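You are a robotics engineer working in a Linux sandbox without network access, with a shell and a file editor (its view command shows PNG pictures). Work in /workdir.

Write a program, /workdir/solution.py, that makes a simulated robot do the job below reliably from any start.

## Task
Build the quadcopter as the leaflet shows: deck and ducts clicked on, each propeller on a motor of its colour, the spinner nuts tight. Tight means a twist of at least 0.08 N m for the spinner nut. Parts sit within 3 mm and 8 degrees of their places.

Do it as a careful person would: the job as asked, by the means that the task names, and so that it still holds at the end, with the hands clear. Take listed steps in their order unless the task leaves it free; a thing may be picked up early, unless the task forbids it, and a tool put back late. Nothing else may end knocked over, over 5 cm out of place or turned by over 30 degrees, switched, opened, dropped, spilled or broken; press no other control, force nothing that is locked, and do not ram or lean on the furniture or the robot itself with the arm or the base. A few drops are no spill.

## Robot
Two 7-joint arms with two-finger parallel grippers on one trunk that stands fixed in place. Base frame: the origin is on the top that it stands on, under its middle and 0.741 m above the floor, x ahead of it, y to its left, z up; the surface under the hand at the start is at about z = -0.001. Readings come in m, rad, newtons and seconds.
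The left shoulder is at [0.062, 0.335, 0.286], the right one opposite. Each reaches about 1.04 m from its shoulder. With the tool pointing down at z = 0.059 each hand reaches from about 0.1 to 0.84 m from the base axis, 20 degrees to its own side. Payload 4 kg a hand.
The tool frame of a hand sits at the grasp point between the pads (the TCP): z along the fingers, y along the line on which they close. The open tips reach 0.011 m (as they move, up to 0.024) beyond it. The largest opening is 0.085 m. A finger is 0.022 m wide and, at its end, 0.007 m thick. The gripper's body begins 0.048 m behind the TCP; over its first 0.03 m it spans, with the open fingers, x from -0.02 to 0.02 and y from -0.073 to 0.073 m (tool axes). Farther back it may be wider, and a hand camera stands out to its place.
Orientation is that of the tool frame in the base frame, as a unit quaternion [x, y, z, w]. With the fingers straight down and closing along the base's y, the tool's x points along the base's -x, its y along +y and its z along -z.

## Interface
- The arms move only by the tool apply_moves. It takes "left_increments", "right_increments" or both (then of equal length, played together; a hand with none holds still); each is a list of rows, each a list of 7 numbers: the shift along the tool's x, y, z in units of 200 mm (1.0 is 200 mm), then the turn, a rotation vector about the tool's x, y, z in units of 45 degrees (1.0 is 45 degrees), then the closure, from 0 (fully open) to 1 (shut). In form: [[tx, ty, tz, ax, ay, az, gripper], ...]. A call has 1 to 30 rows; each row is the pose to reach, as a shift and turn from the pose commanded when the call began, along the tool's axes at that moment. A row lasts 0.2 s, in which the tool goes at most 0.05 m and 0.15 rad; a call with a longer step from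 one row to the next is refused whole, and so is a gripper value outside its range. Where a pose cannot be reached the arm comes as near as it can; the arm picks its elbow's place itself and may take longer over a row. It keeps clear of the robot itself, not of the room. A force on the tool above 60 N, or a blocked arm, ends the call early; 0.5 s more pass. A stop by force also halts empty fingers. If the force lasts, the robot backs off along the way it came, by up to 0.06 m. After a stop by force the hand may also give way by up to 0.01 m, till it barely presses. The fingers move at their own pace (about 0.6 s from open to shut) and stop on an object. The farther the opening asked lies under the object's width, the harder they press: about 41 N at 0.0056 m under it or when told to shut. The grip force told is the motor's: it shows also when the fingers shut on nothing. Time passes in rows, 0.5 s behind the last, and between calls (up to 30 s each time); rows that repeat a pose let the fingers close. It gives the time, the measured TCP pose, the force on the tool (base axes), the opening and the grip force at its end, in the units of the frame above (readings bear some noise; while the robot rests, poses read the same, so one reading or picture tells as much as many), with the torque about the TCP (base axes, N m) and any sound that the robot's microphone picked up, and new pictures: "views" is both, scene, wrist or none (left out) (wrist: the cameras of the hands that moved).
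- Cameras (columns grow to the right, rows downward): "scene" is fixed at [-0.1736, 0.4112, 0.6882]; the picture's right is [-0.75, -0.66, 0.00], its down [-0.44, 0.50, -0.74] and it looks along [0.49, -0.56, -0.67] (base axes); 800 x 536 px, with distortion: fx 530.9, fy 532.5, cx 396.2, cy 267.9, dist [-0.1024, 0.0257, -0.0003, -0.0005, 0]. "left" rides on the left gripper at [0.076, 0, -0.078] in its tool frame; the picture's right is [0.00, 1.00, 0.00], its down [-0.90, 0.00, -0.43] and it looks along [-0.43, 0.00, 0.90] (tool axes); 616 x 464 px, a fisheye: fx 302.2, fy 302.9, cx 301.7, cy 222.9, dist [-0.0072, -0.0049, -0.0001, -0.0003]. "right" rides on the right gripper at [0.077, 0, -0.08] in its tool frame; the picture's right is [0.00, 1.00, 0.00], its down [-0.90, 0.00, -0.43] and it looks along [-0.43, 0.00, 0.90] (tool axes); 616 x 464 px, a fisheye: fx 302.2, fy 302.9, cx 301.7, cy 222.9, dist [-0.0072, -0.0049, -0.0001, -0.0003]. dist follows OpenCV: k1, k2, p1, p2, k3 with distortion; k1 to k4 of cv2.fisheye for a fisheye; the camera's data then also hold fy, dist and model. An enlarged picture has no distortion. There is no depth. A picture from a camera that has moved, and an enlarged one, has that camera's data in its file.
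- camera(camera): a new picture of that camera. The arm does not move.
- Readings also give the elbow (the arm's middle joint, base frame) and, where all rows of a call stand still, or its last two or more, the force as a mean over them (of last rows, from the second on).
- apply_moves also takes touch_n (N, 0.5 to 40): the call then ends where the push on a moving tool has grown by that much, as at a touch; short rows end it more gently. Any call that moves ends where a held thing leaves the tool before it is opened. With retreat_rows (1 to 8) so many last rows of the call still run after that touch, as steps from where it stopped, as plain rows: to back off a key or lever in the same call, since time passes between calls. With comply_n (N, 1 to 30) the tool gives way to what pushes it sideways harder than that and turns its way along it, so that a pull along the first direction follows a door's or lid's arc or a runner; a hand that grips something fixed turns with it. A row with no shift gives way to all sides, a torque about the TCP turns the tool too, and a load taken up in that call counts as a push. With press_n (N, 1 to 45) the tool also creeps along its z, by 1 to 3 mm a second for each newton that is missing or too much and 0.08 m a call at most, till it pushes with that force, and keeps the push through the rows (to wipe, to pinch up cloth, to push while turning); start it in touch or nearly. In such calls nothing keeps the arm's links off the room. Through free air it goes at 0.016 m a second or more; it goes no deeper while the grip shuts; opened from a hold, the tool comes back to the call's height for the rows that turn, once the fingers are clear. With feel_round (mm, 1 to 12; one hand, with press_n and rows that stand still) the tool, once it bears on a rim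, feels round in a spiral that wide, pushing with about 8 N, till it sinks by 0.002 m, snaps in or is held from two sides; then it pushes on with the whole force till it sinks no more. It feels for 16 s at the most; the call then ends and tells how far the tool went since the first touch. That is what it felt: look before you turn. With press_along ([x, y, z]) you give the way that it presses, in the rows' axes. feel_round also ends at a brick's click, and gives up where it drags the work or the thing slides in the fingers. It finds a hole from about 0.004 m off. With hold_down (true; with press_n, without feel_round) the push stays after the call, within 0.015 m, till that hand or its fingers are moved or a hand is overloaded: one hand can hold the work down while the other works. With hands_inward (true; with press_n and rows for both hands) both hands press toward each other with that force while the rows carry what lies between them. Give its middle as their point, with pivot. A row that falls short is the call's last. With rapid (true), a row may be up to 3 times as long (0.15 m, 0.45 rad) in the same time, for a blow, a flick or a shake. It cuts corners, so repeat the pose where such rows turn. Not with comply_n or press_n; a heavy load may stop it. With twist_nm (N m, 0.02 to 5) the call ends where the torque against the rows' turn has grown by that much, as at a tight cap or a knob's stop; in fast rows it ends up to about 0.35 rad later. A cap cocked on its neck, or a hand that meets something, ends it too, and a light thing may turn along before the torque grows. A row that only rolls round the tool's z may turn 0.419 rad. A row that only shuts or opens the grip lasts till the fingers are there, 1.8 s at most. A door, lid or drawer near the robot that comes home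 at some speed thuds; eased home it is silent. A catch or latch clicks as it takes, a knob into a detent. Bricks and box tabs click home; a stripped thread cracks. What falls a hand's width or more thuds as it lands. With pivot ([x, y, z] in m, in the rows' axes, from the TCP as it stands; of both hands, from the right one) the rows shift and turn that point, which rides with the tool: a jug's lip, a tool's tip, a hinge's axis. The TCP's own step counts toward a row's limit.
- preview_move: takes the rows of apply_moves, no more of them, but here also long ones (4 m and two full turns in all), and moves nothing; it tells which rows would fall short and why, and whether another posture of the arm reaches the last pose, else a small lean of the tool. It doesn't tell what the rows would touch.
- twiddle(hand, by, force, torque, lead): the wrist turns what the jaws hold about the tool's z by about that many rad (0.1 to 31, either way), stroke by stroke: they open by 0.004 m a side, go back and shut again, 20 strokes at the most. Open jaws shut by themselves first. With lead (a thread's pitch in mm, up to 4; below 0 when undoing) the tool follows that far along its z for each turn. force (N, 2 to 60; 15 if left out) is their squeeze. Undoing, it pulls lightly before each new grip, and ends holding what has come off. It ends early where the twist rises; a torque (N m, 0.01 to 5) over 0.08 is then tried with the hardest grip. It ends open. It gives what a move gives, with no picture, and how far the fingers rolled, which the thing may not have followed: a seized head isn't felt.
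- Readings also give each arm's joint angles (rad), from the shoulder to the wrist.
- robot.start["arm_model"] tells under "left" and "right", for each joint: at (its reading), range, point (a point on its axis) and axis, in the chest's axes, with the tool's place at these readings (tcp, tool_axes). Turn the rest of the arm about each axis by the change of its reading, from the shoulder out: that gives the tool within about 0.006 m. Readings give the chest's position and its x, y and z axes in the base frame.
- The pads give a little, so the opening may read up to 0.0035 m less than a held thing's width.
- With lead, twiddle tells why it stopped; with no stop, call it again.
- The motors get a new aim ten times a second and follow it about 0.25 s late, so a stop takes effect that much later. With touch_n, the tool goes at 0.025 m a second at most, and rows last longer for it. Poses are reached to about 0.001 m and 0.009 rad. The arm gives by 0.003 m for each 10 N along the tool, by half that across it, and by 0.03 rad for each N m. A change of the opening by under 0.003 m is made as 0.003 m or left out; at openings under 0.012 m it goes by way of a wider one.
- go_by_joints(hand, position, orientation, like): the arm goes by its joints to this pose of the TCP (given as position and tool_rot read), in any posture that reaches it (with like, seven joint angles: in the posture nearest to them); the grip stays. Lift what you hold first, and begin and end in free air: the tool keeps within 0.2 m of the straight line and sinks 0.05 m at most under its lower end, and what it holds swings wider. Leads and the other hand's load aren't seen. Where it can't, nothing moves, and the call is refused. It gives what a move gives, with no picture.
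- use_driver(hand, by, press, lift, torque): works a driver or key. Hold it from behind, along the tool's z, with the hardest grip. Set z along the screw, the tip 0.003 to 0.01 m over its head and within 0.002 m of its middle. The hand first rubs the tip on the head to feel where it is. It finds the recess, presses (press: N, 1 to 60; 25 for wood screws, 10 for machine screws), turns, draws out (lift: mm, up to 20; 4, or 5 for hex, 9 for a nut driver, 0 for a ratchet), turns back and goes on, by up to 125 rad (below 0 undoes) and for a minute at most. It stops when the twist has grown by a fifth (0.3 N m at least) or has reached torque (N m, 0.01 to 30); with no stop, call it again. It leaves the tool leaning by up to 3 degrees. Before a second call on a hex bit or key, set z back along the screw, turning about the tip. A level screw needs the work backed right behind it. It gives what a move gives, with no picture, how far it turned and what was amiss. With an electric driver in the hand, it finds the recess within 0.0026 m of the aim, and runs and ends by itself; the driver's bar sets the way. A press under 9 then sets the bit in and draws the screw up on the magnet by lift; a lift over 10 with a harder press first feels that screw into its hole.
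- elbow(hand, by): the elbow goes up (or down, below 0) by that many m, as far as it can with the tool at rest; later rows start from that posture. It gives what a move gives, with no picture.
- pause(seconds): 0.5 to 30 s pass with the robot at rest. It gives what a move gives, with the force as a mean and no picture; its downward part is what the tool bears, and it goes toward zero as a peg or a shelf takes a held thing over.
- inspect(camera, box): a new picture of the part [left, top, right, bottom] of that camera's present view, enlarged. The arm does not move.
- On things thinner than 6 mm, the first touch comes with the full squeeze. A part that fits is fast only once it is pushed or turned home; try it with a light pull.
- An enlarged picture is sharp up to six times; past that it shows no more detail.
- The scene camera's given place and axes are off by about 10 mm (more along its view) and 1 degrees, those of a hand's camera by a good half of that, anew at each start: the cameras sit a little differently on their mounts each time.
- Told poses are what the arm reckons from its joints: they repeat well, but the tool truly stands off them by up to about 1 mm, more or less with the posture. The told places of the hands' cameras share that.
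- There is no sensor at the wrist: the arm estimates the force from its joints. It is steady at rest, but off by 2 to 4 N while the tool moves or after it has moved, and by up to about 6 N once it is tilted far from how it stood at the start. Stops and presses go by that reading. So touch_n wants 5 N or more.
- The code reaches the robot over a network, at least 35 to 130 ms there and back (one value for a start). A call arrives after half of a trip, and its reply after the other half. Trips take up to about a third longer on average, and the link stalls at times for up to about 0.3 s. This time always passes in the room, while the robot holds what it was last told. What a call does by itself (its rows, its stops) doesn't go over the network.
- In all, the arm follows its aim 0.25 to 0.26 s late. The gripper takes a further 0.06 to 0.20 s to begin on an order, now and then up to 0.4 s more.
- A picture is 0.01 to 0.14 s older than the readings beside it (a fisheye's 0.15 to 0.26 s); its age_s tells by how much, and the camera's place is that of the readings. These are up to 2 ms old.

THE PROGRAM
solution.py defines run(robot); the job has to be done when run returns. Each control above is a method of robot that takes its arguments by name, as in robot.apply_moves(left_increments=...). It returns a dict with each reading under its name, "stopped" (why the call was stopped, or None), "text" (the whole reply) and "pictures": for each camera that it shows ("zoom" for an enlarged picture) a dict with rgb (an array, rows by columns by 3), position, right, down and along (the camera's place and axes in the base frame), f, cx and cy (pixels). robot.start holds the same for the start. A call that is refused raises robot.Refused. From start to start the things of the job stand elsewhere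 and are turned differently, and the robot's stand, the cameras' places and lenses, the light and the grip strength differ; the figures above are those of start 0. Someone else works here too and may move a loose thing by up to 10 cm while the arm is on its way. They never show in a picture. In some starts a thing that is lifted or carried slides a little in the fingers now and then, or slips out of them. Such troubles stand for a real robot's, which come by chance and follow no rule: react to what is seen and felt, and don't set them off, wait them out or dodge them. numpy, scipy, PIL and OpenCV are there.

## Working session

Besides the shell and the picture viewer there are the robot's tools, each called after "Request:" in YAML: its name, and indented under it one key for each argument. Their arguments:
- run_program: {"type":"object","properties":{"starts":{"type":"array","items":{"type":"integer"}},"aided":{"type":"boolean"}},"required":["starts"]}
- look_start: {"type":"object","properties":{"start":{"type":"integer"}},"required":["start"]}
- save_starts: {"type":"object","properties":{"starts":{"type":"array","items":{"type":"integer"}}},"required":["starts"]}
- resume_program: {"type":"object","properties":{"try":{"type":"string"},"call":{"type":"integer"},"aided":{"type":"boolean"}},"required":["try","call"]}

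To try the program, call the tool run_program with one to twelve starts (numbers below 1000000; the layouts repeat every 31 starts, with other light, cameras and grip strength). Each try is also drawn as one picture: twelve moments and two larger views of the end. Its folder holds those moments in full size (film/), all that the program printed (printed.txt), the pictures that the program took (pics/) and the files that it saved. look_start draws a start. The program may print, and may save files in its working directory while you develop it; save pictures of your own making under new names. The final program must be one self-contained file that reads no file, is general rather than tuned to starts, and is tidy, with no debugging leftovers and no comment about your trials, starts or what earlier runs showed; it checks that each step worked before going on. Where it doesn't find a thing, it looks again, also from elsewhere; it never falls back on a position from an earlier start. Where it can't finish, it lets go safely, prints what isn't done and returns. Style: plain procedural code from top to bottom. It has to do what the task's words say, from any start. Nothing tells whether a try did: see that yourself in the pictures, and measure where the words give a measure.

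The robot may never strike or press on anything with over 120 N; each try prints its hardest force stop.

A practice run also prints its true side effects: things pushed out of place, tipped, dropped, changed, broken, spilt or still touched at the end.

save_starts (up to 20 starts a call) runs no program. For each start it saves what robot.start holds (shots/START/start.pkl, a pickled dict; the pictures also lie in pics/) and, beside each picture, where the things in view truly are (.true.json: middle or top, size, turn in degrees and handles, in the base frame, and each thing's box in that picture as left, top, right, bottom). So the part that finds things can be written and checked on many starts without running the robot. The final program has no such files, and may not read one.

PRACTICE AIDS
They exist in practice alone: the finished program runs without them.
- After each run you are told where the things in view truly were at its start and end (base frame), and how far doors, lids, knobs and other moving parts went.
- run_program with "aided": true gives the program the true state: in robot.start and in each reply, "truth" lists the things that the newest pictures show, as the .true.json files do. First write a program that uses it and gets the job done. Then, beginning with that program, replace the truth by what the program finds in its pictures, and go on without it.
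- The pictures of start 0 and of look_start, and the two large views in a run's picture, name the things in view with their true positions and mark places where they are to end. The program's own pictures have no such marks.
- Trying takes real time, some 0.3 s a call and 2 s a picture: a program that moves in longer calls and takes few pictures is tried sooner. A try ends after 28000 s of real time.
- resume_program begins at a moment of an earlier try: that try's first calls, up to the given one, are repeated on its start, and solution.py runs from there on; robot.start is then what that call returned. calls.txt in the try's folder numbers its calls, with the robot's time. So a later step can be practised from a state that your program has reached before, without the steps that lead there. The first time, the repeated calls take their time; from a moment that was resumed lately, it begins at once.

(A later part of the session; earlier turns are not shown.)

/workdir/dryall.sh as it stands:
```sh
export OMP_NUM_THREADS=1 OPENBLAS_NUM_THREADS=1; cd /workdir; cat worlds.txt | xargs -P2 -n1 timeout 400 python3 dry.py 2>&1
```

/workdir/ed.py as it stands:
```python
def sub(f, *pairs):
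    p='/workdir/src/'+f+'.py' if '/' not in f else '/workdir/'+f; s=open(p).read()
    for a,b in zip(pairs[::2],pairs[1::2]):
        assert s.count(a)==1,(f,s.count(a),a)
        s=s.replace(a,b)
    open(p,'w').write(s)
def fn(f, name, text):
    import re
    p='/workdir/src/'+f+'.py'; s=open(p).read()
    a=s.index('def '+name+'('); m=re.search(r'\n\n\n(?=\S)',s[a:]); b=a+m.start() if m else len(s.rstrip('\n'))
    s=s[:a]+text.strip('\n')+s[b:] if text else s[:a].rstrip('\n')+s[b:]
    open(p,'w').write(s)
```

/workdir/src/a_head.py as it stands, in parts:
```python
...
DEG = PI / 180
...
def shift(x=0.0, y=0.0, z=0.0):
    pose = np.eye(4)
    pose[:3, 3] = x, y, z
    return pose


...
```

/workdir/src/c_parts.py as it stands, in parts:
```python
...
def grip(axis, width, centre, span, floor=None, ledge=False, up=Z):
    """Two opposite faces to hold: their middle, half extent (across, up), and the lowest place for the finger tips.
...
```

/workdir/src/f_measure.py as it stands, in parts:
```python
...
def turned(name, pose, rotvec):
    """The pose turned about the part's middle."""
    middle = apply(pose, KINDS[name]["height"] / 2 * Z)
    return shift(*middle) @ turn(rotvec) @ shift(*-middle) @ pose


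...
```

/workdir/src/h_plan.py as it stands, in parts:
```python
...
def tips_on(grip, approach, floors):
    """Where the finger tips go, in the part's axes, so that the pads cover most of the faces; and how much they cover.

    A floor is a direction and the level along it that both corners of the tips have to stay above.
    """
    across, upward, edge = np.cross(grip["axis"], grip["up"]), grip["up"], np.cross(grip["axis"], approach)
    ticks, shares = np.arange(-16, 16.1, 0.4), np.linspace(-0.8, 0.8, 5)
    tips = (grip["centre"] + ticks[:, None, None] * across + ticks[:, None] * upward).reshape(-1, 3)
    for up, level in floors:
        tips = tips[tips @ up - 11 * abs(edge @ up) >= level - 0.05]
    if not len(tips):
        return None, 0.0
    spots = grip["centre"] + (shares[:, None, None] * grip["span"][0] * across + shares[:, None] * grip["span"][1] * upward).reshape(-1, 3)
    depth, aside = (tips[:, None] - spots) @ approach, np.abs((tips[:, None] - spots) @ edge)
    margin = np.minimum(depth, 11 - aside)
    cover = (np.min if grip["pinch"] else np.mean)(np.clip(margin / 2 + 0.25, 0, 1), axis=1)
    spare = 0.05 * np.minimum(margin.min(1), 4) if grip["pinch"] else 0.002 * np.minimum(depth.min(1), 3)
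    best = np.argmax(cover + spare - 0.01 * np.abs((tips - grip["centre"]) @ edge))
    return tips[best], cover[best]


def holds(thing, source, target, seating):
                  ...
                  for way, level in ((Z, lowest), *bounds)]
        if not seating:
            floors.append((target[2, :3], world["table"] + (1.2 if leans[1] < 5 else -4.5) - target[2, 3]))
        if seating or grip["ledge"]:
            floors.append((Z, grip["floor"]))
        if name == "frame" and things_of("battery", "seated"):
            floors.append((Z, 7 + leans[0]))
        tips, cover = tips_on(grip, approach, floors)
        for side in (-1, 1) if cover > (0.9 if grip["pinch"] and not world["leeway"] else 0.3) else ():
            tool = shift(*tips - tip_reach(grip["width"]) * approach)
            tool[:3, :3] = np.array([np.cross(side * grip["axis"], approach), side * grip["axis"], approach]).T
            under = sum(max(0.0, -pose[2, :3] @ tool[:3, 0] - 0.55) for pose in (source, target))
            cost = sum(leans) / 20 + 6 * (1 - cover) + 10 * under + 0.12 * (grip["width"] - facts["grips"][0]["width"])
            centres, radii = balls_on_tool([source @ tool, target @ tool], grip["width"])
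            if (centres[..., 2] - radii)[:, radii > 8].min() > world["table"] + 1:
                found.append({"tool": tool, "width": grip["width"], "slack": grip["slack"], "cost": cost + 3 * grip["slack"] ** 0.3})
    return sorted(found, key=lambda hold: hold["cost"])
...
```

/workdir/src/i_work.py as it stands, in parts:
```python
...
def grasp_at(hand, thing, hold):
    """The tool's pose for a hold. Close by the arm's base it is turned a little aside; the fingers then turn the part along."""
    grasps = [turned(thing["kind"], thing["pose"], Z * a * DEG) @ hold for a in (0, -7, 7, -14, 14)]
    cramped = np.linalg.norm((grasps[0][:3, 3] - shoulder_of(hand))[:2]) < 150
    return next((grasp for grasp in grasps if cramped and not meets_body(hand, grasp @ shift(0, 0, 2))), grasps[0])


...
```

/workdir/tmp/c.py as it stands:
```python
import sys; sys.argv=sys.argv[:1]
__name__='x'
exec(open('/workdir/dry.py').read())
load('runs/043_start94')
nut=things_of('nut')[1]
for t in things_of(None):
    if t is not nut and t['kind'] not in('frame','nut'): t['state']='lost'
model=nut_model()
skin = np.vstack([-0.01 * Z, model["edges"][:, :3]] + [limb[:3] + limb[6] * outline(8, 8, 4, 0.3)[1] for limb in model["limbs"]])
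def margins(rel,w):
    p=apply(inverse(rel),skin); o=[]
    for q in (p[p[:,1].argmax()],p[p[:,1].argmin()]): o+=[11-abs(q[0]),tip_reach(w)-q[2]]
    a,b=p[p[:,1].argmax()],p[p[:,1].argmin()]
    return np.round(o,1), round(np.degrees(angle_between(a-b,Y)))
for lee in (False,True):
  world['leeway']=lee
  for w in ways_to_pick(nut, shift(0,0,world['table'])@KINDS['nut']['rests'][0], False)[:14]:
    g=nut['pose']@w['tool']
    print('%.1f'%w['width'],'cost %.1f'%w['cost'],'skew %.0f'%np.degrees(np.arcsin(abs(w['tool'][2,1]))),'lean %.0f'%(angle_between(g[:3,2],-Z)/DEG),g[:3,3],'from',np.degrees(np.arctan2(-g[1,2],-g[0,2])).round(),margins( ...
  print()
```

```bash
cd /workdir && grep -n "take_hold <nut\|roll_out\|meets_body\|left the tool\|< take_hold\|preview" runs/043_start94/log.txt | tail -24 | cut -c1-330
```

```text
949:  < take_hold True  (9.4s)
996:  > take_hold <nut loose [423.    33.42  -8.15] yaw 86.5 tilt 0.0> <plan left w16.3 o32.3 cost 2.81 hold [ 0.    0.   27.88] yaw -120.0 tilt 180.0 target [68. 50. 36.] yaw 0.0 tilt 0.0> [call 534 t 942.4]
1002:  < take_hold True  (8.7s)
1057:  > take_hold <nut loose [  75.67 -452.11   -0.07] yaw -26.1 tilt 90.0> <plan right w23.46639636502674 o39.46639636502674 cost 10.93 hold [-14.77  16.1   18.14] yaw -153.4 tilt 115.7 target [328.73   5.32   0.38] yaw 93.9 tilt 90.0> [call 562 t 1170.1]
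1065:    #573 preview_move {} pos [0] F None M None open None None  ["right hand would fall short: row 1 (row 1: the arm would meet the robot's body; short by 0.014 m and 0.0 rad; no clear posture reaches the last pose from here; it does with the tool turned by [-0.14, 0.227, 0.0] rad about the base axes)"]
1066:    #574 preview_move {} pos [0] F None M None open None None  ['every row is in reach']
1068:    #577 preview_move {} pos [0] F None M None open None None  ["right hand would fall short: row 1 (row 1: the arm would meet the robot's body; short by 0.006 m and 0.035 rad; no clear posture reaches the last pose from here; it does with the tool turned by [-0.017, 0.209, -0.157] rad about the base axes)"]
1069:    #578 preview_move {} pos [0] F None M None open None None  ['every row is in reach']
1071:    #581 apply_moves {} pos [  99.5 -447.8   15.3] F [-4.3, 4.7, 2.2] M [-0.81, -0.59, 0.65] open 0.0036 0.0 STOP ['stopped in row 1 (right hand): the held thing left the tool; the commanded pose is now the measured one']
1074:  < take_hold False  (24.6s)
1093:  > take_hold <nut loose [ 324.79 -476.6    -0.06] yaw -8.9 tilt 90.0> <plan right w21.16946861306418 o37.16946861306418 cost 2.16 hold [-19.34   1.73  12.49] yaw -5.0 tilt 98.6 target [318.02  12.15   0.38] yaw 21.1 tilt 90.0> [call 583 t 1211.6]
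1100:  < take_hold True  (20.3s)
1133:  > take_hold <nut loose [318.78  10.33  -0.11] yaw 23.4 tilt 90.0> <plan left w16.3 o32.3 cost 8.16 hold [-15.14  -0.    22.58] yaw -180.0 tilt 150.0 target [328.    16.    -7.77] yaw 144.4 tilt 0.0> [call 608 t 1264.4]
1141:  < take_hold True  (12.3s)
1170:  > take_hold <nut loose [328.    15.96  -7.25] yaw 144.4 tilt 0.0> <plan left w16.3 o32.3 cost 1.98 hold [ 0.    0.   27.88] yaw -180.0 tilt 180.0 target [-68. -50.  36.] yaw -150.0 tilt 0.0> [call 628 t 1312.9]
1176:  < take_hold True  (8.2s)
1235:  > take_hold <nut loose [  75.48 -451.32    0.  ] yaw -33.5 tilt 89.6> <plan right w23.145519900545175 o39.145519900545175 cost 9.61 hold [-17.48  10.42  17.01] yaw -147.3 tilt 119.5 target [303.08  37.91   0.38] yaw -33.5 tilt 90.0> [call 656 t 1520.5]
1243:  < take_hold False  (18.7s)
1403:  > take_hold <nut loose [ 536.58 -482.65   -0.09] yaw 146.5 tilt 90.0> <plan right w16.3 o32.3 cost 0.41 hold [-18.28  -0.     6.  ] yaw 0.0 tilt 90.0 target [449.57   4.78   0.38] yaw -153.5 tilt 90.0> [call 715 t 1719.6]
1409:  < take_hold True  (11.3s)
1440:  > take_hold <nut loose [451.63   3.    -0.05] yaw -153.6 tilt 90.0> <plan right w16.3 o32.3 cost 9.34 hold [-20.18  -0.    17.54] yaw 0.0 tilt 120.0 target [440.     0.    -7.77] yaw -3.7 tilt 0.0> [call 738 t 1764.4]
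1446:  < take_hold True  (10.5s)
1473:  > take_hold <nut loose [440.68   1.13  -8.25] yaw -10.8 tilt 0.0> <plan left w16.3 o32.3 cost 2.88 hold [ 0.   -0.   27.88] yaw -30.0 tilt 180.0 target [ 68. -50.  36.] yaw 150.0 tilt 0.0> [call 760 t 1816.1]
1481:  < take_hold True  (12.4s)
```

```bash
cd /workdir && sed -n '1057,1092p;1235,1262p' runs/043_start94/log.txt | cut -c1-300
```

```text
  > take_hold <nut loose [  75.67 -452.11   -0.07] yaw -26.1 tilt 90.0> <plan right w23.46639636502674 o39.46639636502674 cost 10.93 hold [-14.77  16.1   18.14] yaw -153.4 tilt 115.7 target [328.73   5.32   0.38] yaw 93.9 tilt 90.0> [call 562 t 1170.1]
    > travel left [350.13 399.98 340.  ] yaw 17.2 tilt 180.0 [call 562 t 1170.1]
      SWING left delta [-0.58 -0.52  0.25  0.39 -0.22  0.1  -0.81] max 0.81 time 3.1 joint err 0.122 pose err [0.6 0. ]
    < travel True  (4.0s)
    > travel right [ 131.39 -423.89   37.2 ] yaw -146.1 tilt 120.0 [  99.04 -445.63   16.7 ] yaw -146.1 tilt 120.0 [ 131.39 -423.89   37.2 ] yaw -146.1 tilt 120.0 [  99.04 -445.63   36.7 ] yaw -146.1 tilt 120.0 [call 565 t 1181.3]
    < travel True  (11.3s)
    #571 pause {'seconds': 0.5} pos [ 131.1 -423.6   37.2] F [-2.4, 2.8, 2.8] M [-0.6, -0.41, 0.42] open 0.0396 0.1  []
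    fit 210 nut e0.78 c0.98 ok [  74.73 -452.69    0.03] yaw -26.6 tilt 90.0 moved [-0.95 -0.57  0.11]
    #573 preview_move {} pos [0] F None M None open None None  ["right hand would fall short: row 1 (row 1: the arm would meet the robot's body; short by 0.014 m and 0.0 rad; no clear posture reaches the last pose from here; it does with the tool turned by [-0.14, 0.227, 0.0] rad about the base axes
    #574 preview_move {} pos [0] F None M None open None None  ['every row is in reach']
    fit 211 nut e0.78 c0.98 ok [  74.7  -452.34    0.11] yaw -26.3 tilt 90.0 moved [-0.02  0.34  0.18]
    #577 preview_move {} pos [0] F None M None open None None  ["right hand would fall short: row 1 (row 1: the arm would meet the robot's body; short by 0.006 m and 0.035 rad; no clear posture reaches the last pose from here; it does with the tool turned by [-0.017, 0.209, -0.157] rad about the bas
    #578 preview_move {} pos [0] F None M None open None None  ['every row is in reach']
    #580 apply_moves {'touch_n': 7} pos [  99.5 -447.8   15.2] F [-4.5, 4.1, 2.9] M [-0.75, -0.65, 0.62] open 0.0396 0.1  []
    #581 apply_moves {} pos [  99.5 -447.8   15.3] F [-4.3, 4.7, 2.2] M [-0.81, -0.59, 0.65] open 0.0036 0.0 STOP ['stopped in row 1 (right hand): the held thing left the tool; the commanded pose is now the measured one']
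    > let_go right loose 16.0 [call 581 t 1207.9]
    < let_go None  (1.9s)
  < take_hold False  (24.6s)
  > put_away right [call 583 t 1211.6]
  < put_away None  (0.0s)
< relocate False  (24.6s)
==== ADVANCE ['nut', 'nut', 'nut'] call 583
> building_sites 0 [call 583 t 1211.6]
< building_sites [array([[  -0.21,    0.98,    0.  ,  309.71],
       [  -0.98,   -0.21,    0.  ,  (0.1s)
> plan_seating <nut loose [  75.48 -451.32    0.  ] yaw -33.5 tilt 89.6> [-68. -50.  36.] yaw 0.0 tilt 0.0 [call 583 t 1211.6]
< plan_seating None  (0.1s)
> plan_seating <nut loose [ 324.79 -476.6    -0.06] yaw -8.9 tilt 90.0> [-68. -50.  36.] yaw 0.0 tilt 0.0 [call 583 t 1211.6]
< plan_seating None  (0.1s)
> plan_seating <nut loose [ 536.54 -482.32   -0.08] yaw 146.4 tilt 90.0> [-68. -50.  36.] yaw 0.0 tilt 0.0 [call 583 t 1211.6]
< plan_seating None  (0.1s)
> plan_shift <nut loose [ 324.79 -476.6    -0.06] yaw -8.9 tilt 90.0> [0. 0. 0.] yaw 0.0 tilt 0.0 fn [call 583 t 1211.6]
< plan_shift None  (0.1s)
> plan_shift <nut loose [ 324.79 -476.6    -0.06] yaw -8.9 tilt 90.0> [-10.7    0.     8.15] yaw 0.0 tilt 90.0 fn [call 583 t 1211.6]
< plan_shift <plan right w21.16946861306418 o37.16946861306418 cost 2.16 hold [-19.34   1.73  12.49] yaw -5.0 tilt 98.6 target [318.02  12.15   0.38] yaw 21.1 tilt 90.0>  (4.3s)
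> relocate <nut loose [ 324.79 -476.6    -0.06] yaw -8.9 tilt 90.0> <plan right w21.16946861306418 o37.16946861306418 cost 2.16 hold [-19.34   1.73  12.49] yaw -5.0 tilt 98.6 target [318.02  12.15   0.38] yaw 21.1 tilt 90.0> [call 583 t 1211.6]
  > take_hold <nut loose [  75.48 -451.32    0.  ] yaw -33.5 tilt 89.6> <plan right w23.145519900545175 o39.145519900545175 cost 9.61 hold [-17.48  10.42  17.01] yaw -147.3 tilt 119.5 target [303.08  37.91   0.38] yaw -33.5 tilt 90.0> [call 656 t 1520.5]
    > travel left [350.13 399.98 340.  ] yaw 17.2 tilt 180.0 [call 656 t 1520.5]
    < travel True  (4.9s)
    > travel right [ 128.23 -442.03   46.64] yaw -163.9 tilt 130.2 [  95.32 -451.95   19.59] yaw -163.9 tilt 130.2 [ 128.23 -442.03   46.64] yaw -163.9 tilt 130.2 [  95.32 -451.95   39.59] yaw -163.9 tilt 130.2 [call 658 t 1538.0]
    < travel True  (10.4s)
    fit 230 nut e0.00 c0.05 NO [  80.59 -451.43   -0.07] yaw -24.4 tilt 90.0 moved [-0.23 -0.15  0.  ]
    fit 231 nut e0.00 c0.12 NO [ 110.65 -485.28   -0.07] yaw 112.9 tilt 90.0 moved [-0.76 -1.42  0.  ]
    recognise right nut [  84.4  -457.23    0.08]  False 1.2s
  < take_hold False  (18.7s)
  > put_away right [call 664 t 1553.9]
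  < put_away None  (0.0s)
< relocate False  (18.7s)
==== ADVANCE ['nut', 'nut'] call 664
> find_lost [call 664 t 1553.9]
  > look_round <nut lost [  75.48 -451.32    0.  ] yaw -33.5 tilt 89.6> [call 664 t 1553.9]
    > look_at [  84.4  -457.23   -7.77] 230 -1.3307712846598905 [call 664 t 1553.9]
      > travel right [ 197.32 -435.45  191.41] yaw -169.1 tilt 150.0 [call 664 t 1553.9]
      < travel True  (10.4s)
      fit 232 nut e0.26 c0.60 NO [ 258.49 -367.      4.48] yaw 66.7 tilt 117.0 moved [-0.87  0.07 -0.  ]
      recognise right nut [ 263.38 -354.48   -0.07]  False 0.7s
      fit 233 nut e0.83 c0.98 ok [ -30.93 -444.75   -0.08] yaw -42.3 tilt 90.0 moved [ 0.63  0.43 -0.01]
      recognise right nut [ -27.   -450.9    -0.07]  True 0.6s
    < look_at right  (15.3s)
  < look_round None  (15.3s)
  > sweep -1.5893195619662026 False [call 672 t 1574.0]
    > look_at [ -23.02 -451.95   -7.77] 130 [call 672 t 1574.0]
      > travel right [ 399.87 -250.02  580.  ] yaw 14.3 tilt 159.9 [call 672 t 1574.0]
      < travel True  (4.2s)
```

```bash
cd /workdir && python3 - <<'E'
exec(open('ed.py').read())
sub('h_plan','''    cover = (np.min if grip["pinch"] else np.mean)(np.clip(margin / 2 + 0.25, 0, 1), axis=1)
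    spare = 0.05 * np.minimum(margin.min(1), 4) if grip["pinch"] else 0.002 * np.minimum(depth.min(1), 3)
    best = np.argmax(cover + spare - 0.01 * np.abs((tips - grip["centre"]) @ edge))
''','''    cover = np.interp(margin.min(1), (-0.5, 1.3, 4), (0, 0.8, 1)) if grip["pinch"] else np.clip(margin / 2 + 0.25, 0, 1).mean(1)
    best = np.argmax(cover - 0.01 * np.abs((tips - grip["centre"]) @ edge) + 0.002 * np.minimum(depth.min(1), 3))
''','''if cover > (0.9 if grip["pinch"]''','''if cover > (0.8 if grip["pinch"]''')
sub('i_work','''    """The tool's pose for a hold. Close by the arm's base it is turned a little aside; the fingers then turn the part along."""
    grasps = [turned(thing["kind"], thing["pose"], Z * a * DEG) @ hold for a in (0, -7, 7, -14, 14)]
''','''    """The tool's pose for a hold. Close by the arm's base it is turned aside and set deeper; the fingers then turn the part along."""
    ahead = (thing["pose"] @ hold)[:3, 2] * [1, 1, 0]
    grasps = [shift(*0.2 * abs(a) * ahead) @ turned(thing["kind"], thing["pose"], Z * a * DEG) @ hold for a in (0, -7, 7, -14, 14)]
''')
E
timeout 500 python3 tmp/c.py; python3 build.py dbg; (bash dryall.sh > tmp/dryall.txt &) ; cat build.py
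```

```text
23.5 cost 9.8 skew 60 lean 60 [  97.38 -446.74   14.7 ] from 34.0 (array([4.7, 4.6, 5.3, 5. ]), 2) (array([5.5, 3.2, 4.7, 6.1]), 7)
23.1 cost 10.1 skew 50 lean 60 [  97.76 -449.25   14.73] from 24.0 (array([5.2, 3.6, 4.3, 6.7]), 8) (array([6.1, 2.2, 4.3, 6.9]), 12)
22.3 cost 10.4 skew 40 lean 60 [  97.69 -451.73   14.76] from 14.0 (array([5.8, 2.7, 3.4, 8.4]), 15) (array([6.6, 1.3, 3.4, 8.4]), 20)

23.5 cost 9.8 skew 60 lean 60 [  97.38 -446.74   14.7 ] from 34.0 (array([4.7, 4.6, 5.3, 5. ]), 2) (array([5.5, 3.2, 4.7, 6.1]), 7)
23.1 cost 10.1 skew 50 lean 60 [  97.76 -449.25   14.73] from 24.0 (array([5.2, 3.6, 4.3, 6.7]), 8) (array([6.1, 2.2, 4.3, 6.9]), 12)
22.3 cost 10.4 skew 40 lean 60 [  97.69 -451.73   14.76] from 14.0 (array([5.8, 2.7, 3.4, 8.4]), 15) (array([6.6, 1.3, 3.4, 8.4]), 20)
22.3 cost 11.3 skew 40 lean 50 [  95.32 -452.32   17.45] from 14.0 (array([6. , 2.3, 2.7, 7.4]), 15) (array([7. , 1.1, 2.6, 7.5]), 20)
22.3 cost 14.4 skew 40 lean 50 [  95.32 -452.32   17.45] from 14.0 (array([2.7, 7.4, 6. , 2.3]), 15) (array([2.6, 7.5, 7. , 1.1]), 20)

2527 lines
import sys,glob
s=''.join(open(f).read() for f in sorted(glob.glob('/workdir/src/*.py')))
for d in sys.argv[1:]: s+='\n\n'+open(f'/workdir/dev/{d}.py').read()
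open('/workdir/solution.py','w').write(s)
compile(s,'solution.py','exec');print(len(s.splitlines()),'lines')
```

Request:
run_program:
  starts: [125,156,135,105,76,108,78,79,80,112,113,83]

```text
start 125: the program ran to its end; ended at 2298 s after 855 calls; force stops 0; side effects: none; picture: runs/044_start125/film.png
truly, at the start (base frame, m): quadcopter frame middle [0.309, -0.173, 0.022], turned -101.0 degrees; flight board middle [0.22, -0.451, 0.007], turned -37.0 degrees; small camera middle [0.172, -0.363, 0.014], turned 23.0 degrees; flight battery middle [0.434, -0.469, 0.014], turned 161.0 degrees; orange propeller middle [0.259, -0.359, 0.02], turned -100.0 degrees; green propeller middle [0.3, -0.366, 0.02], turned -100.0 degrees; green propeller middle [0.341, -0.373, 0.02], turned -100.0 degrees; orange propeller middle [0.383, -0.38, 0.02], turned -100.0 degrees; battery deck middle [0.138, -0.188, 0.007], turned 123.0 degrees; propeller duct middle [0.148, -0.006, 0.013], turned 52.0 degrees; propeller duct middle [0.175, 0.174, 0.013], turned 44.0 degrees; propeller duct middle [0.515, 0.103, 0.013], turned 34.0 degrees; propeller duct middle [0.323, 0.026, 0.013], turned 4.0 degrees; spinner nut middle [0.334, -0.478, 0.008], turned -9.0 degrees; spinner nut middle [0.527, -0.476, 0.008], turned 146.0 degrees; spinner nut middle [0.283, -0.287, 0.008], turned -43.0 degrees
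truly, at the end (base frame, m): quadcopter frame middle [0.317, -0.173, 0.022], turned -107.0 degrees; flight board middle [0.321, -0.174, 0.023], turned 74.0 degrees; small camera middle [0.262, -0.156, 0.026], turned -107.0 degrees; flight battery middle [0.321, -0.173, 0.055], turned 73.0 degrees; orange propeller middle [0.289, -0.093, 0.031], turned -17.0 degrees; green propeller middle [0.249, -0.224, 0.031], turned -16.0 degrees; green propeller middle [0.384, -0.122, 0.031], turned -17.0 degrees; orange propeller middle [0.345, -0.252, 0.031], turned -16.0 degrees; battery deck middle [0.321, -0.174, 0.045], turned 73.0 degrees; propeller duct middle [0.288, -0.093, 0.025], turned 74.0 degrees; propeller duct middle [0.345, -0.252, 0.025], turned 73.0 degrees; propeller duct middle [0.384, -0.122, 0.025], turned -16.0 degrees; propeller duct middle [0.249, -0.224, 0.025], turned 73.0 degrees; spinner nut middle [0.249, -0.224, 0.046], turned -179.0 degrees; spinner nut middle [0.384, -0.122, 0.046], turned 67.0 degrees; spinner nut middle [0.345, -0.252, 0.046], turned 45.0 degrees
The quadcopter is built.

start 156: the program ran to its end; ended at 2241 s after 826 calls; force stops 0; side effects: none; picture: runs/044_start156/film.png
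truly, at the start (base frame, m): quadcopter frame middle [0.309, -0.173, 0.021], turned -101.0 degrees; flight board middle [0.22, -0.451, 0.006], turned -37.0 degrees; small camera middle [0.172, -0.363, 0.013], turned 23.0 degrees; flight battery middle [0.434, -0.469, 0.013], turned 161.0 degrees; orange propeller middle [0.259, -0.359, 0.02], turned -100.0 degrees; green propeller middle [0.3, -0.366, 0.02], turned -100.0 degrees; green propeller middle [0.341, -0.373, 0.02], turned -100.0 degrees; orange propeller middle [0.383, -0.38, 0.02], turned -100.0 degrees; battery deck middle [0.138, -0.188, 0.006], turned 123.0 degrees; propeller duct middle [0.148, -0.006, 0.013], turned 52.0 degrees; propeller duct middle [0.175, 0.174, 0.013], turned 44.0 degrees; propeller duct middle [0.515, 0.103, 0.013], turned 34.0 degrees; propeller duct middle [0.323, 0.026, 0.013], turned 4.0 degrees; spinner nut middle [0.334, -0.478, 0.008], turned -9.0 degrees; spinner nut middle [0.527, -0.476, 0.008], turned 146.0 degrees; spinner nut middle [0.283, -0.287, 0.008], turned -43.0 degrees
truly, at the end (base frame, m): quadcopter frame middle [0.31, -0.178, 0.021], turned -106.0 degrees; flight board middle [0.314, -0.179, 0.022], turned 74.0 degrees; small camera middle [0.255, -0.162, 0.025], turned -107.0 degrees; flight battery middle [0.315, -0.178, 0.054], turned 74.0 degrees; orange propeller middle [0.281, -0.098, 0.031], turned -16.0 degrees; green propeller middle [0.243, -0.229, 0.031], turned -17.0 degrees; green propeller middle [0.377, -0.126, 0.031], turned 162.0 degrees; orange propeller middle [0.339, -0.257, 0.031], turned 163.0 degrees; battery deck middle [0.314, -0.179, 0.044], turned 74.0 degrees; propeller duct middle [0.281, -0.098, 0.025], turned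 74.0 degrees; propeller duct middle [0.339, -0.257, 0.025], turned 74.0 degrees; propeller duct middle [0.377, -0.126, 0.025], turned -17.0 degrees; propeller duct middle [0.243, -0.229, 0.025], turned 74.0 degrees; spinner nut middle [0.243, -0.229, 0.046], turned -162.0 degrees; spinner nut middle [0.377, -0.126, 0.046], turned 122.0 degrees; spinner nut middle [0.339, -0.257, 0.046], turned 72.0 degrees
The quadcopter is built.

start 135: the program ran to its end; ended at 2638 s after 984 calls; force stops 0; side effects: none; picture: runs/044_start135/film.png
truly, at the start (base frame, m): quadcopter frame middle [0.369, -0.318, 0.018], turned -133.0 degrees; flight board middle [0.145, -0.402, 0.003], turned -14.0 degrees; small camera middle [0.225, -0.569, 0.01], turned 166.0 degrees; flight battery middle [0.194, -0.332, 0.01], turned 176.0 degrees; orange propeller middle [0.295, -0.482, 0.017], turned -96.0 degrees; green propeller middle [0.336, -0.486, 0.017], turned -96.0 degrees; green propeller middle [0.378, -0.49, 0.017], turned -96.0 degrees; orange propeller middle [0.42, -0.494, 0.017], turned -96.0 degrees; battery deck middle [0.126, -0.489, 0.003], turned 115.0 degrees; propeller duct middle [0.263, 0.004, 0.01], turned -63.0 degrees; propeller duct middle [0.326, -0.139, 0.01], turned -89.0 degrees; propeller duct middle [0.498, -0.046, 0.01], turned -77.0 degrees; propeller duct middle [0.173, -0.222, 0.01], turned -47.0 degrees; spinner nut middle [0.215, -0.406, 0.004], turned -160.0 degrees; spinner nut middle [0.535, -0.68, 0.004], turned -1.0 degrees; spinner nut middle [0.409, -0.619, 0.004], turned -103.0 degrees
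truly, at the end (base frame, m): quadcopter frame middle [0.221, -0.119, 0.018], turned -139.0 degrees; flight board middle [0.224, -0.122, 0.019], turned 41.0 degrees; small camera middle [0.184, -0.075, 0.022], turned -139.0 degrees; flight battery middle [0.224, -0.122, 0.051], turned -139.0 degrees; orange propeller middle [0.239, -0.036, 0.028], turned -48.0 degrees; green propeller middle [0.137, -0.126, 0.028], turned -49.0 degrees; green propeller middle [0.305, -0.112, 0.028], turned 132.0 degrees; orange propeller middle [0.203, -0.201, 0.028], turned 131.0 degrees; battery deck middle [0.224, -0.122, 0.041], turned -139.0 degrees; propeller duct middle [0.305, -0.111, 0.022], turned 41.0 degrees; propeller duct middle [0.239, -0.036, 0.022], turned -139.0 degrees; propeller duct middle [0.203, -0.201, 0.022], turned -49.0 degrees; propeller duct middle [0.137, -0.126, 0.022], turned 42.0 degrees; spinner nut middle [0.203, -0.201, 0.043], turned 48.0 degrees; spinner nut middle [0.137, -0.126, 0.043], turned -125.0 degrees; spinner nut middle [0.305, -0.111, 0.043], turned -51.0 degrees
The quadcopter is built.

start 105: the program ran to its end; ended at 2384 s after 901 calls; force stops 0; side effects: none; picture: runs/044_start105/film.png
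truly, at the start (base frame, m): quadcopter frame middle [0.397, -0.224, 0.021], turned -98.0 degrees; flight board middle [0.16, -0.135, 0.006], turned -86.0 degrees; small camera middle [0.156, -0.263, 0.013], turned 65.0 degrees; flight battery middle [0.256, -0.238, 0.013], turned 10.0 degrees; orange propeller middle [0.181, -0.403, 0.019], turned -101.0 degrees; green propeller middle [0.222, -0.411, 0.019], turned -101.0 degrees; green propeller middle [0.263, -0.42, 0.019], turned -101.0 degrees; orange propeller middle [0.305, -0.428, 0.019], turned -101.0 degrees; battery deck middle [0.312, -0.538, 0.006], turned 131.0 degrees; propeller duct middle [0.18, 0.099, 0.013], turned 138.0 degrees; propeller duct middle [0.288, -0.064, 0.013], turned -98.0 degrees; propeller duct middle [0.402, -0.062, 0.013], turned 164.0 degrees; propeller duct middle [0.056, -0.182, 0.013], turned -15.0 degrees; spinner nut middle [0.236, -0.301, 0.007], turned -84.0 degrees; spinner nut middle [0.401, -0.607, 0.007], turned 81.0 degrees; spinner nut middle [0.286, -0.336, 0.007], turned 176.0 degrees
truly, at the end (base frame, m): quadcopter frame middle [0.388, -0.199, 0.021], turned -105.0 degrees; flight board middle [0.392, -0.2, 0.022], turned -105.0 degrees; small camera middle [0.333, -0.184, 0.025], turned -105.0 degrees; flight battery middle [0.393, -0.201, 0.054], turned 75.0 degrees; orange propeller middle [0.357, -0.12, 0.03], turned -14.0 degrees; green propeller middle [0.454, -0.146, 0.03], turned 165.0 degrees; green propeller middle [0.323, -0.252, 0.03], turned -14.0 degrees; orange propeller middle [0.419, -0.278, 0.03], turned 165.0 degrees; battery deck middle [0.392, -0.2, 0.044], turned 75.0 degrees; propeller duct middle [0.419, -0.278, 0.025],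 turned 165.0 degrees; propeller duct middle [0.357, -0.121, 0.025], turned -104.0 degrees; propeller duct middle [0.454, -0.146, 0.025], turned 75.0 degrees; propeller duct middle [0.322, -0.252, 0.025], turned 75.0 degrees; spinner nut middle [0.419, -0.278, 0.046], turned 88.0 degrees; spinner nut middle [0.322, -0.252, 0.046], turned 90.0 degrees; spinner nut middle [0.454, -0.146, 0.046], turned 124.0 degrees
The quadcopter is built.

start 76: the program ran to its end; ended at 2073 s after 779 calls; force stops 0; side effects: none; picture: runs/044_start76/film.png
truly, at the start (base frame, m): quadcopter frame middle [0.396, -0.001, 0.016], turned -93.0 degrees; flight board middle [0.161, 0.061, 0.001], turned -25.0 degrees; small camera middle [0.202, -0.268, 0.008], turned -133.0 degrees; flight battery middle [0.291, -0.145, 0.008], turned 179.0 degrees; orange propeller middle [0.387, -0.22, 0.015], turned -84.0 degrees; green propeller middle [0.429, -0.215, 0.015], turned -84.0 degrees; green propeller middle [0.47, -0.211, 0.015], turned -84.0 degrees; orange propeller middle [0.512, -0.207, 0.015], turned -84.0 degrees; battery deck middle [0.11, -0.214, 0.001], turned 69.0 degrees; propeller duct middle [0.224, 0.184, 0.008], turned -71.0 degrees; propeller duct middle [0.204, -0.027, 0.008], turned -75.0 degrees; propeller duct middle [0.382, 0.291, 0.008], turned -62.0 degrees; propeller duct middle [0.439, 0.174, 0.008], turned 89.0 degrees; spinner nut middle [0.515, -0.022, 0.003], turned 178.0 degrees; spinner nut middle [0.377, -0.133, 0.003], turned -99.0 degrees; spinner nut middle [0.334, -0.356, 0.003], turned 68.0 degrees
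truly, at the end (base frame, m): quadcopter frame middle [0.392, 0.004, 0.016], turned -98.0 degrees; flight board middle [0.396, 0.003, 0.017], turned -98.0 degrees; small camera middle [0.335, 0.011, 0.02], turned -97.0 degrees; flight battery middle [0.396, 0.003, 0.05], turned -98.0 degrees; orange propeller middle [0.352, 0.078, 0.026], turned 171.0 degrees; green propeller middle [0.451, 0.064, 0.026], turned -9.0 degrees; green propeller middle [0.334, -0.057, 0.026], turned 172.0 degrees; orange propeller middle [0.433, -0.07, 0.026], turned -8.0 degrees; battery deck middle [0.396, 0.003, 0.04], turned -98.0 degrees; propeller duct middle [0.334, -0.057, 0.02], turned -98.0 degrees; propeller duct middle [0.433, -0.07, 0.02], turned 82.0 degrees; propeller duct middle [0.352, 0.078, 0.02], turned 172.0 degrees; propeller duct middle [0.451, 0.065, 0.02], turned -8.0 degrees; spinner nut middle [0.334, -0.057, 0.041], turned 42.0 degrees; spinner nut middle [0.433, -0.07, 0.041], turned -90.0 degrees; spinner nut middle [0.451, 0.065, 0.041], turned -118.0 degrees
The quadcopter is built.

start 108: the program ran to its end; ended at 2347 s after 908 calls; force stops 0; side effects: none; picture: runs/044_start108/film.png
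truly, at the start (base frame, m): quadcopter frame middle [0.376, 0.016, 0.015], turned -92.0 degrees; flight board middle [0.191, -0.286, 0.0], turned -5.0 degrees; small camera middle [0.501, -0.081, 0.007], turned -88.0 degrees; flight battery middle [0.486, -0.306, 0.007], turned 118.0 degrees; orange propeller middle [0.329, -0.224, 0.014], turned -82.0 degrees; green propeller middle [0.371, -0.218, 0.014], turned -82.0 degrees; green propeller middle [0.412, -0.212, 0.014], turned -82.0 degrees; orange propeller middle [0.454, -0.206, 0.014], turned -82.0 degrees; battery deck middle [0.349, -0.323, 0.0], turned -86.0 degrees; propeller duct middle [0.054, 0.183, 0.007], turned -60.0 degrees; propeller duct middle [0.155, -0.047, 0.007], turned -167.0 degrees; propeller duct middle [0.301, 0.23, 0.007], turned -86.0 degrees; propeller duct middle [0.198, 0.12, 0.007], turned 22.0 degrees; spinner nut middle [0.526, -0.167, 0.002], turned -11.0 degrees; spinner nut middle [0.223, -0.123, 0.002], turned 21.0 degrees; spinner nut middle [0.626, -0.271, 0.002], turned 48.0 degrees
truly, at the end (base frame, m): quadcopter frame middle [0.372, 0.014, 0.015], turned -96.0 degrees; flight board middle [0.375, 0.014, 0.016], turned -96.0 degrees; small camera middle [0.314, 0.021, 0.019], turned -96.0 degrees; flight battery middle [0.376, 0.014, 0.048], turned 83.0 degrees; orange propeller middle [0.329, 0.087, 0.025], turned -7.0 degrees; green propeller middle [0.314, -0.048, 0.025], turned -7.0 degrees; green propeller middle [0.429, 0.076, 0.025], turned -6.0 degrees; orange propeller middle [0.414, -0.059, 0.025], turned -5.0 degrees; battery deck middle [0.375, 0.014, 0.038], turned 83.0 degrees; propeller duct middle [0.314, -0.048, 0.019], turned 173.0 degrees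; propeller duct middle [0.329, 0.087, 0.019], turned 173.0 degrees; propeller duct middle [0.429, 0.076, 0.019], turned 85.0 degrees; propeller duct middle [0.414, -0.059, 0.019], turned 84.0 degrees; spinner nut middle [0.429, 0.076, 0.04], turned 43.0 degrees; spinner nut middle [0.329, 0.087, 0.04], turned -111.0 degrees; spinner nut middle [0.414, -0.059, 0.04], turned -3.0 degrees
The quadcopter is built.

start 78: the program ran to its end; ended at 2136 s after 786 calls; force stops 0; side effects: none; picture: runs/044_start78/film.png
truly, at the start (base frame, m): quadcopter frame middle [0.238, -0.206, 0.02], turned 166.0 degrees; flight board middle [0.304, -0.006, 0.005], turned -138.0 degrees; small camera middle [0.116, -0.494, 0.012], turned 87.0 degrees; flight battery middle [0.485, -0.46, 0.012], turned 118.0 degrees; orange propeller middle [0.37, -0.392, 0.018], turned -76.0 degrees; green propeller middle [0.41, -0.382, 0.018], turned -76.0 degrees; green propeller middle [0.451, -0.372, 0.018], turned -76.0 degrees; orange propeller middle [0.492, -0.362, 0.018], turned -76.0 degrees; battery deck middle [0.343, -0.509, 0.005], turned -56.0 degrees; propeller duct middle [0.236, 0.098, 0.011], turned 39.0 degrees; propeller duct middle [0.466, -0.162, 0.011], turned 159.0 degrees; propeller duct middle [0.365, 0.112, 0.011], turned -156.0 degrees; propeller duct middle [0.402, -0.009, 0.011], turned -173.0 degrees; spinner nut middle [0.364, -0.119, 0.006], turned 133.0 degrees; spinner nut middle [0.659, -0.474, 0.006], turned -34.0 degrees; spinner nut middle [0.209, -0.413, 0.006], turned 50.0 degrees
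truly, at the end (base frame, m): quadcopter frame middle [0.243, -0.116, 0.02], turned 159.0 degrees; flight board middle [0.242, -0.12, 0.021], turned 158.0 degrees; small camera middle [0.264, -0.063, 0.024], turned 159.0 degrees; flight battery middle [0.242, -0.12, 0.053], turned 159.0 degrees; orange propeller middle [0.162, -0.138, 0.029], turned 68.0 degrees; green propeller middle [0.289, -0.188, 0.029], turned 69.0 degrees; green propeller middle [0.198, -0.045, 0.029], turned 68.0 degrees; orange propeller middle [0.325, -0.094, 0.029], turned -111.0 degrees; battery deck middle [0.242, -0.12, 0.043], turned 159.0 degrees; propeller duct middle [0.325, -0.095, 0.023], turned 158.0 degrees; propeller duct middle [0.288, -0.188, 0.023], turned -21.0 degrees; propeller duct middle [0.162, -0.138, 0.023], turned -111.0 degrees; propeller duct middle [0.198, -0.045, 0.023], turned 158.0 degrees; spinner nut middle [0.162, -0.138, 0.044], turned 45.0 degrees; spinner nut middle [0.198, -0.045, 0.044], turned -112.0 degrees; spinner nut middle [0.288, -0.188, 0.044], turned 46.0 degrees
The quadcopter is built.

start 79: the program ran to its end; ended at 2146 s after 578 calls; force stops 0; side effects: none; picture: runs/044_start79/film.png
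truly, at the start (base frame, m): quadcopter frame middle [0.238, -0.494, 0.018], turned -104.0 degrees; flight board middle [0.127, -0.635, 0.003], turned -104.0 degrees; small camera middle [0.094, -0.551, 0.01], turned 96.0 degrees; flight battery middle [0.052, -0.681, 0.01], turned -90.0 degrees; orange propeller middle [0.262, -0.669, 0.016], turned -92.0 degrees; green propeller middle [0.304, -0.67, 0.016], turned -92.0 degrees; green propeller middle [0.346, -0.672, 0.016], turned -92.0 degrees; orange propeller middle [0.388, -0.673, 0.016], turned -92.0 degrees; battery deck middle [0.102, -0.773, 0.003], turned 115.0 degrees; propeller duct middle [0.059, -0.16, 0.01], turned -99.0 degrees; propeller duct middle [0.173, -0.288, 0.01], turned -176.0 degrees; propeller duct middle [0.193, -0.167, 0.01], turned -88.0 degrees; propeller duct middle [0.354, -0.319, 0.01], turned 51.0 degrees; spinner nut middle [0.092, -0.458, 0.004], turned -65.0 degrees; spinner nut middle [0.345, -0.748, 0.004], turned 156.0 degrees; spinner nut middle [0.376, -0.803, 0.004], turned -171.0 degrees
truly, at the end (base frame, m): quadcopter frame middle [0.301, -0.3, 0.018], turned -104.0 degrees; flight board middle [0.305, -0.301, 0.019], turned -104.0 degrees; small camera middle [0.245, -0.286, 0.022], turned -104.0 degrees; flight battery middle [0.305, -0.301, 0.051], turned 76.0 degrees; orange propeller middle [0.262, -0.669, 0.016], turned -92.0 degrees; green propeller middle [0.304, -0.67, 0.016], turned -92.0 degrees; green propeller middle [0.346, -0.672, 0.016], turned -92.0 degrees; orange propeller middle [0.388, -0.673, 0.016], turned -92.0 degrees; battery deck middle [0.305, -0.301, 0.041], turned 76.0 degrees; propeller duct middle [0.366, -0.246, 0.022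], turned -104.0 degrees; propeller duct middle [0.159, -0.255, 0.01], turned -176.0 degrees; propeller duct middle [0.269, -0.222, 0.022], turned -104.0 degrees; propeller duct middle [0.333, -0.378, 0.022], turned 166.0 degrees; spinner nut middle [0.092, -0.458, 0.004], turned -65.0 degrees; spinner nut middle [0.345, -0.748, 0.004], turned 156.0 degrees; spinner nut middle [0.376, -0.803, 0.004], turned -171.0 degrees
Not fitted: duct, orange propeller, green propeller, orange propeller, green propeller, spinner nut, spinner nut, spinner nut, spinner nut.

start 80: the program ran to its end; ended at 2102 s after 791 calls; force stops 0; side effects: none; picture: runs/044_start80/film.png
truly, at the start (base frame, m): quadcopter frame middle [0.41, -0.084, 0.02], turned 27.0 degrees; flight board middle [0.178, 0.007, 0.005], turned 2.0 degrees; small camera middle [0.583, -0.328, 0.012], turned -65.0 degrees; flight battery middle [0.378, -0.368, 0.012], turned 25.0 degrees; orange propeller middle [0.376, -0.253, 0.018], turned -88.0 degrees; green propeller middle [0.418, -0.252, 0.018], turned -88.0 degrees; green propeller middle [0.46, -0.25, 0.018], turned -88.0 degrees; orange propeller middle [0.502, -0.248, 0.018], turned -88.0 degrees; battery deck middle [0.17, -0.197, 0.005], turned 34.0 degrees; propeller duct middle [0.25, 0.215, 0.011], turned -178.0 degrees; propeller duct middle [0.27, 0.088, 0.011], turned -110.0 degrees; propeller duct middle [0.395, 0.236, 0.011], turned 26.0 degrees; propeller duct middle [0.432, 0.085, 0.011], turned -93.0 degrees; spinner nut middle [0.269, -0.147, 0.006], turned 114.0 degrees; spinner nut middle [0.688, -0.315, 0.006], turned 155.0 degrees; spinner nut middle [0.297, -0.323, 0.006], turned 53.0 degrees
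truly, at the end (base frame, m): quadcopter frame middle [0.399, -0.077, 0.02], turned 21.0 degrees; flight board middle [0.397, -0.073, 0.021], turned 21.0 degrees; small camera middle [0.419, -0.131, 0.024], turned 21.0 degrees; flight battery middle [0.397, -0.073, 0.053], turned 21.0 degrees; orange propeller middle [0.444, -0.006, 0.029], turned -69.0 degrees; green propeller middle [0.317, -0.055, 0.029], turned -69.0 degrees; green propeller middle [0.48, -0.1, 0.029], turned -69.0 degrees; orange propeller middle [0.353, -0.148, 0.029], turned -69.0 degrees; battery deck middle [0.397, -0.073, 0.043], turned 21.0 degrees; propeller duct middle [0.48, -0.1, 0.023], turned -69.0 degrees; propeller duct middle [0.317, -0.055, 0.023], turned -159.0 degrees; propeller duct middle [0.353, -0.148, 0.023], turned 20.0 degrees; propeller duct middle [0.444, -0.006, 0.023], turned 110.0 degrees; spinner nut middle [0.317, -0.055, 0.044], turned 83.0 degrees; spinner nut middle [0.48, -0.1, 0.044], turned 40.0 degrees; spinner nut middle [0.444, -0.006, 0.044], turned -16.0 degrees
The quadcopter is built.

start 112: the program ran to its end; ended at 2110 s after 785 calls; force stops 0; side effects: none; picture: runs/044_start112/film.png
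truly, at the start (base frame, m): quadcopter frame middle [0.326, -0.286, 0.021], turned 14.0 degrees; flight board middle [0.17, -0.353, 0.006], turned -96.0 degrees; small camera middle [0.523, -0.302, 0.013], turned 86.0 degrees; flight battery middle [0.562, -0.506, 0.013], turned -144.0 degrees; orange propeller middle [0.421, -0.412, 0.02], turned -76.0 degrees; green propeller middle [0.461, -0.402, 0.02], turned -76.0 degrees; green propeller middle [0.502, -0.392, 0.02], turned -76.0 degrees; orange propeller middle [0.543, -0.382, 0.02], turned -76.0 degrees; battery deck middle [0.305, -0.466, 0.006], turned -89.0 degrees; propeller duct middle [0.175, 0.022, 0.013], turned 5.0 degrees; propeller duct middle [0.287, -0.091, 0.013], turned -80.0 degrees; propeller duct middle [0.379, 0.077, 0.013], turned -53.0 degrees; propeller duct middle [0.422, -0.099, 0.013], turned 173.0 degrees; spinner nut middle [0.543, -0.226, 0.008], turned 124.0 degrees; spinner nut middle [0.473, -0.474, 0.008], turned 109.0 degrees; spinner nut middle [0.492, -0.19, 0.008], turned -4.0 degrees
truly, at the end (base frame, m): quadcopter frame middle [0.32, -0.258, 0.021], turned 8.0 degrees; flight board middle [0.319, -0.254, 0.022], turned -172.0 degrees; small camera middle [0.328, -0.314, 0.025], turned 8.0 degrees; flight battery middle [0.32, -0.254, 0.055], turned 8.0 degrees; orange propeller middle [0.38, -0.198, 0.031], turned -82.0 degrees; green propeller middle [0.395, -0.297, 0.031], turned 98.0 degrees; green propeller middle [0.246, -0.218, 0.031], turned -81.0 degrees; orange propeller middle [0.26, -0.317, 0.031], turned 98.0 degrees; battery deck middle [0.32, -0.254, 0.045], turned -172.0 degrees; propeller duct middle [0.395, -0.297, 0.025], turned 98.0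 degrees; propeller duct middle [0.26, -0.317, 0.025], turned 9.0 degrees; propeller duct middle [0.246, -0.218, 0.025], turned -82.0 degrees; propeller duct middle [0.38, -0.198, 0.025], turned 9.0 degrees; spinner nut middle [0.246, -0.218, 0.046], turned -109.0 degrees; spinner nut middle [0.38, -0.198, 0.046], turned 42.0 degrees; spinner nut middle [0.26, -0.317, 0.046], turned -120.0 degrees
The quadcopter is built.

start 113: the program ran to its end; ended at 2241 s after 798 calls; force stops 0; side effects: none; picture: runs/044_start113/film.png
truly, at the start (base frame, m): quadcopter frame middle [0.334, -0.188, 0.012], turned 173.0 degrees; flight board middle [0.288, -0.068, -0.003], turned -82.0 degrees; small camera middle [0.245, -0.429, 0.004], turned -76.0 degrees; flight battery middle [0.579, -0.442, 0.004], turned -65.0 degrees; orange propeller middle [0.264, -0.334, 0.011], turned -98.0 degrees; green propeller middle [0.306, -0.339, 0.011], turned -98.0 degrees; green propeller middle [0.347, -0.345, 0.011], turned -98.0 degrees; orange propeller middle [0.389, -0.351, 0.011], turned -98.0 degrees; battery deck middle [0.128, -0.21, -0.003], turned -151.0 degrees; propeller duct middle [0.22, 0.127, 0.004], turned 177.0 degrees; propeller duct middle [0.133, -0.066, 0.004], turned 68.0 degrees; propeller duct middle [0.444, 0.138, 0.004], turned -104.0 degrees; propeller duct middle [0.439, 0.002, 0.004], turned 102.0 degrees; spinner nut middle [0.333, -0.441, -0.002], turned 28.0 degrees; spinner nut middle [0.28, -0.477, -0.002], turned 151.0 degrees; spinner nut middle [0.508, -0.118, -0.002], turned 104.0 degrees
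truly, at the end (base frame, m): quadcopter frame middle [0.334, -0.18, 0.012], turned 168.0 degrees; flight board middle [0.333, -0.183, 0.013], turned -12.0 degrees; small camera middle [0.346, -0.123, 0.016], turned 168.0 degrees; flight battery middle [0.333, -0.183, 0.045], turned -12.0 degrees; orange propeller middle [0.257, -0.215, 0.022], turned 78.0 degrees; green propeller middle [0.39, -0.243, 0.022], turned 78.0 degrees; green propeller middle [0.278, -0.117, 0.022], turned -100.0 degrees; orange propeller middle [0.41, -0.145, 0.022], turned 78.0 degrees; battery deck middle [0.333, -0.184, 0.035], turned -12.0 degrees; propeller duct middle [0.278, -0.117, 0.016], turned 79.0 degrees; propeller duct middle [0.411, -0.145, 0.016], turned -12.0 degrees; propeller duct middle [0.39, -0.243, 0.016], turned 78.0 degrees; propeller duct middle [0.257, -0.214, 0.016], turned 167.0 degrees; spinner nut middle [0.39, -0.243, 0.037], turned -142.0 degrees; spinner nut middle [0.278, -0.117, 0.037], turned -61.0 degrees; spinner nut middle [0.411, -0.145, 0.037], turned 179.0 degrees
The quadcopter is built.

start 83: the program ran to its end; ended at 2230 s after 835 calls; force stops 0; side effects: none; picture: runs/044_start83/film.png
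truly, at the start (base frame, m): quadcopter frame middle [0.379, -0.124, 0.015], turned -123.0 degrees; flight board middle [0.174, -0.075, 0.0], turned 1.0 degrees; small camera middle [0.516, -0.01, 0.007], turned -5.0 degrees; flight battery middle [0.329, -0.375, 0.007], turned -150.0 degrees; orange propeller middle [0.396, -0.292, 0.014], turned -77.0 degrees; green propeller middle [0.437, -0.283, 0.014], turned -77.0 degrees; green propeller middle [0.478, -0.274, 0.014], turned -77.0 degrees; orange propeller middle [0.519, -0.265, 0.014], turned -77.0 degrees; battery deck middle [0.552, -0.363, 0.0], turned -125.0 degrees; propeller duct middle [0.211, 0.049, 0.007], turned 170.0 degrees; propeller duct middle [0.373, 0.058, 0.007], turned -13.0 degrees; propeller duct middle [0.446, 0.232, 0.007], turned 89.0 degrees; propeller duct middle [0.166, 0.176, 0.007], turned 82.0 degrees; spinner nut middle [0.647, -0.336, 0.001], turned -169.0 degrees; spinner nut middle [0.474, 0.043, 0.001], turned -3.0 degrees; spinner nut middle [0.56, -0.191, 0.001], turned -11.0 degrees
truly, at the end (base frame, m): quadcopter frame middle [0.388, -0.091, 0.015], turned -130.0 degrees; flight board middle [0.391, -0.093, 0.016], turned 51.0 degrees; small camera middle [0.344, -0.054, 0.019], turned -130.0 degrees; flight battery middle [0.391, -0.093, 0.048], turned 50.0 degrees; orange propeller middle [0.393, -0.006, 0.025], turned -39.0 degrees; green propeller middle [0.47, -0.07, 0.025], turned 140.0 degrees; green propeller middle [0.306, -0.111, 0.025], turned -36.0 degrees; orange propeller middle [0.383, -0.175, 0.025], turned 141.0 degrees; battery deck middle [0.391, -0.093, 0.038], turned 50.0 degrees; propeller duct middle [0.383, -0.175, 0.019], turned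 140.0 degrees; propeller duct middle [0.392, -0.006, 0.019], turned -129.0 degrees; propeller duct middle [0.306, -0.111, 0.019], turned -41.0 degrees; propeller duct middle [0.47, -0.07, 0.019], turned -129.0 degrees; spinner nut middle [0.383, -0.175, 0.04], turned -132.0 degrees; spinner nut middle [0.392, -0.006, 0.04], turned 165.0 degrees; spinner nut middle [0.47, -0.07, 0.04], turned -162.0 degrees
The quadcopter is built.
```

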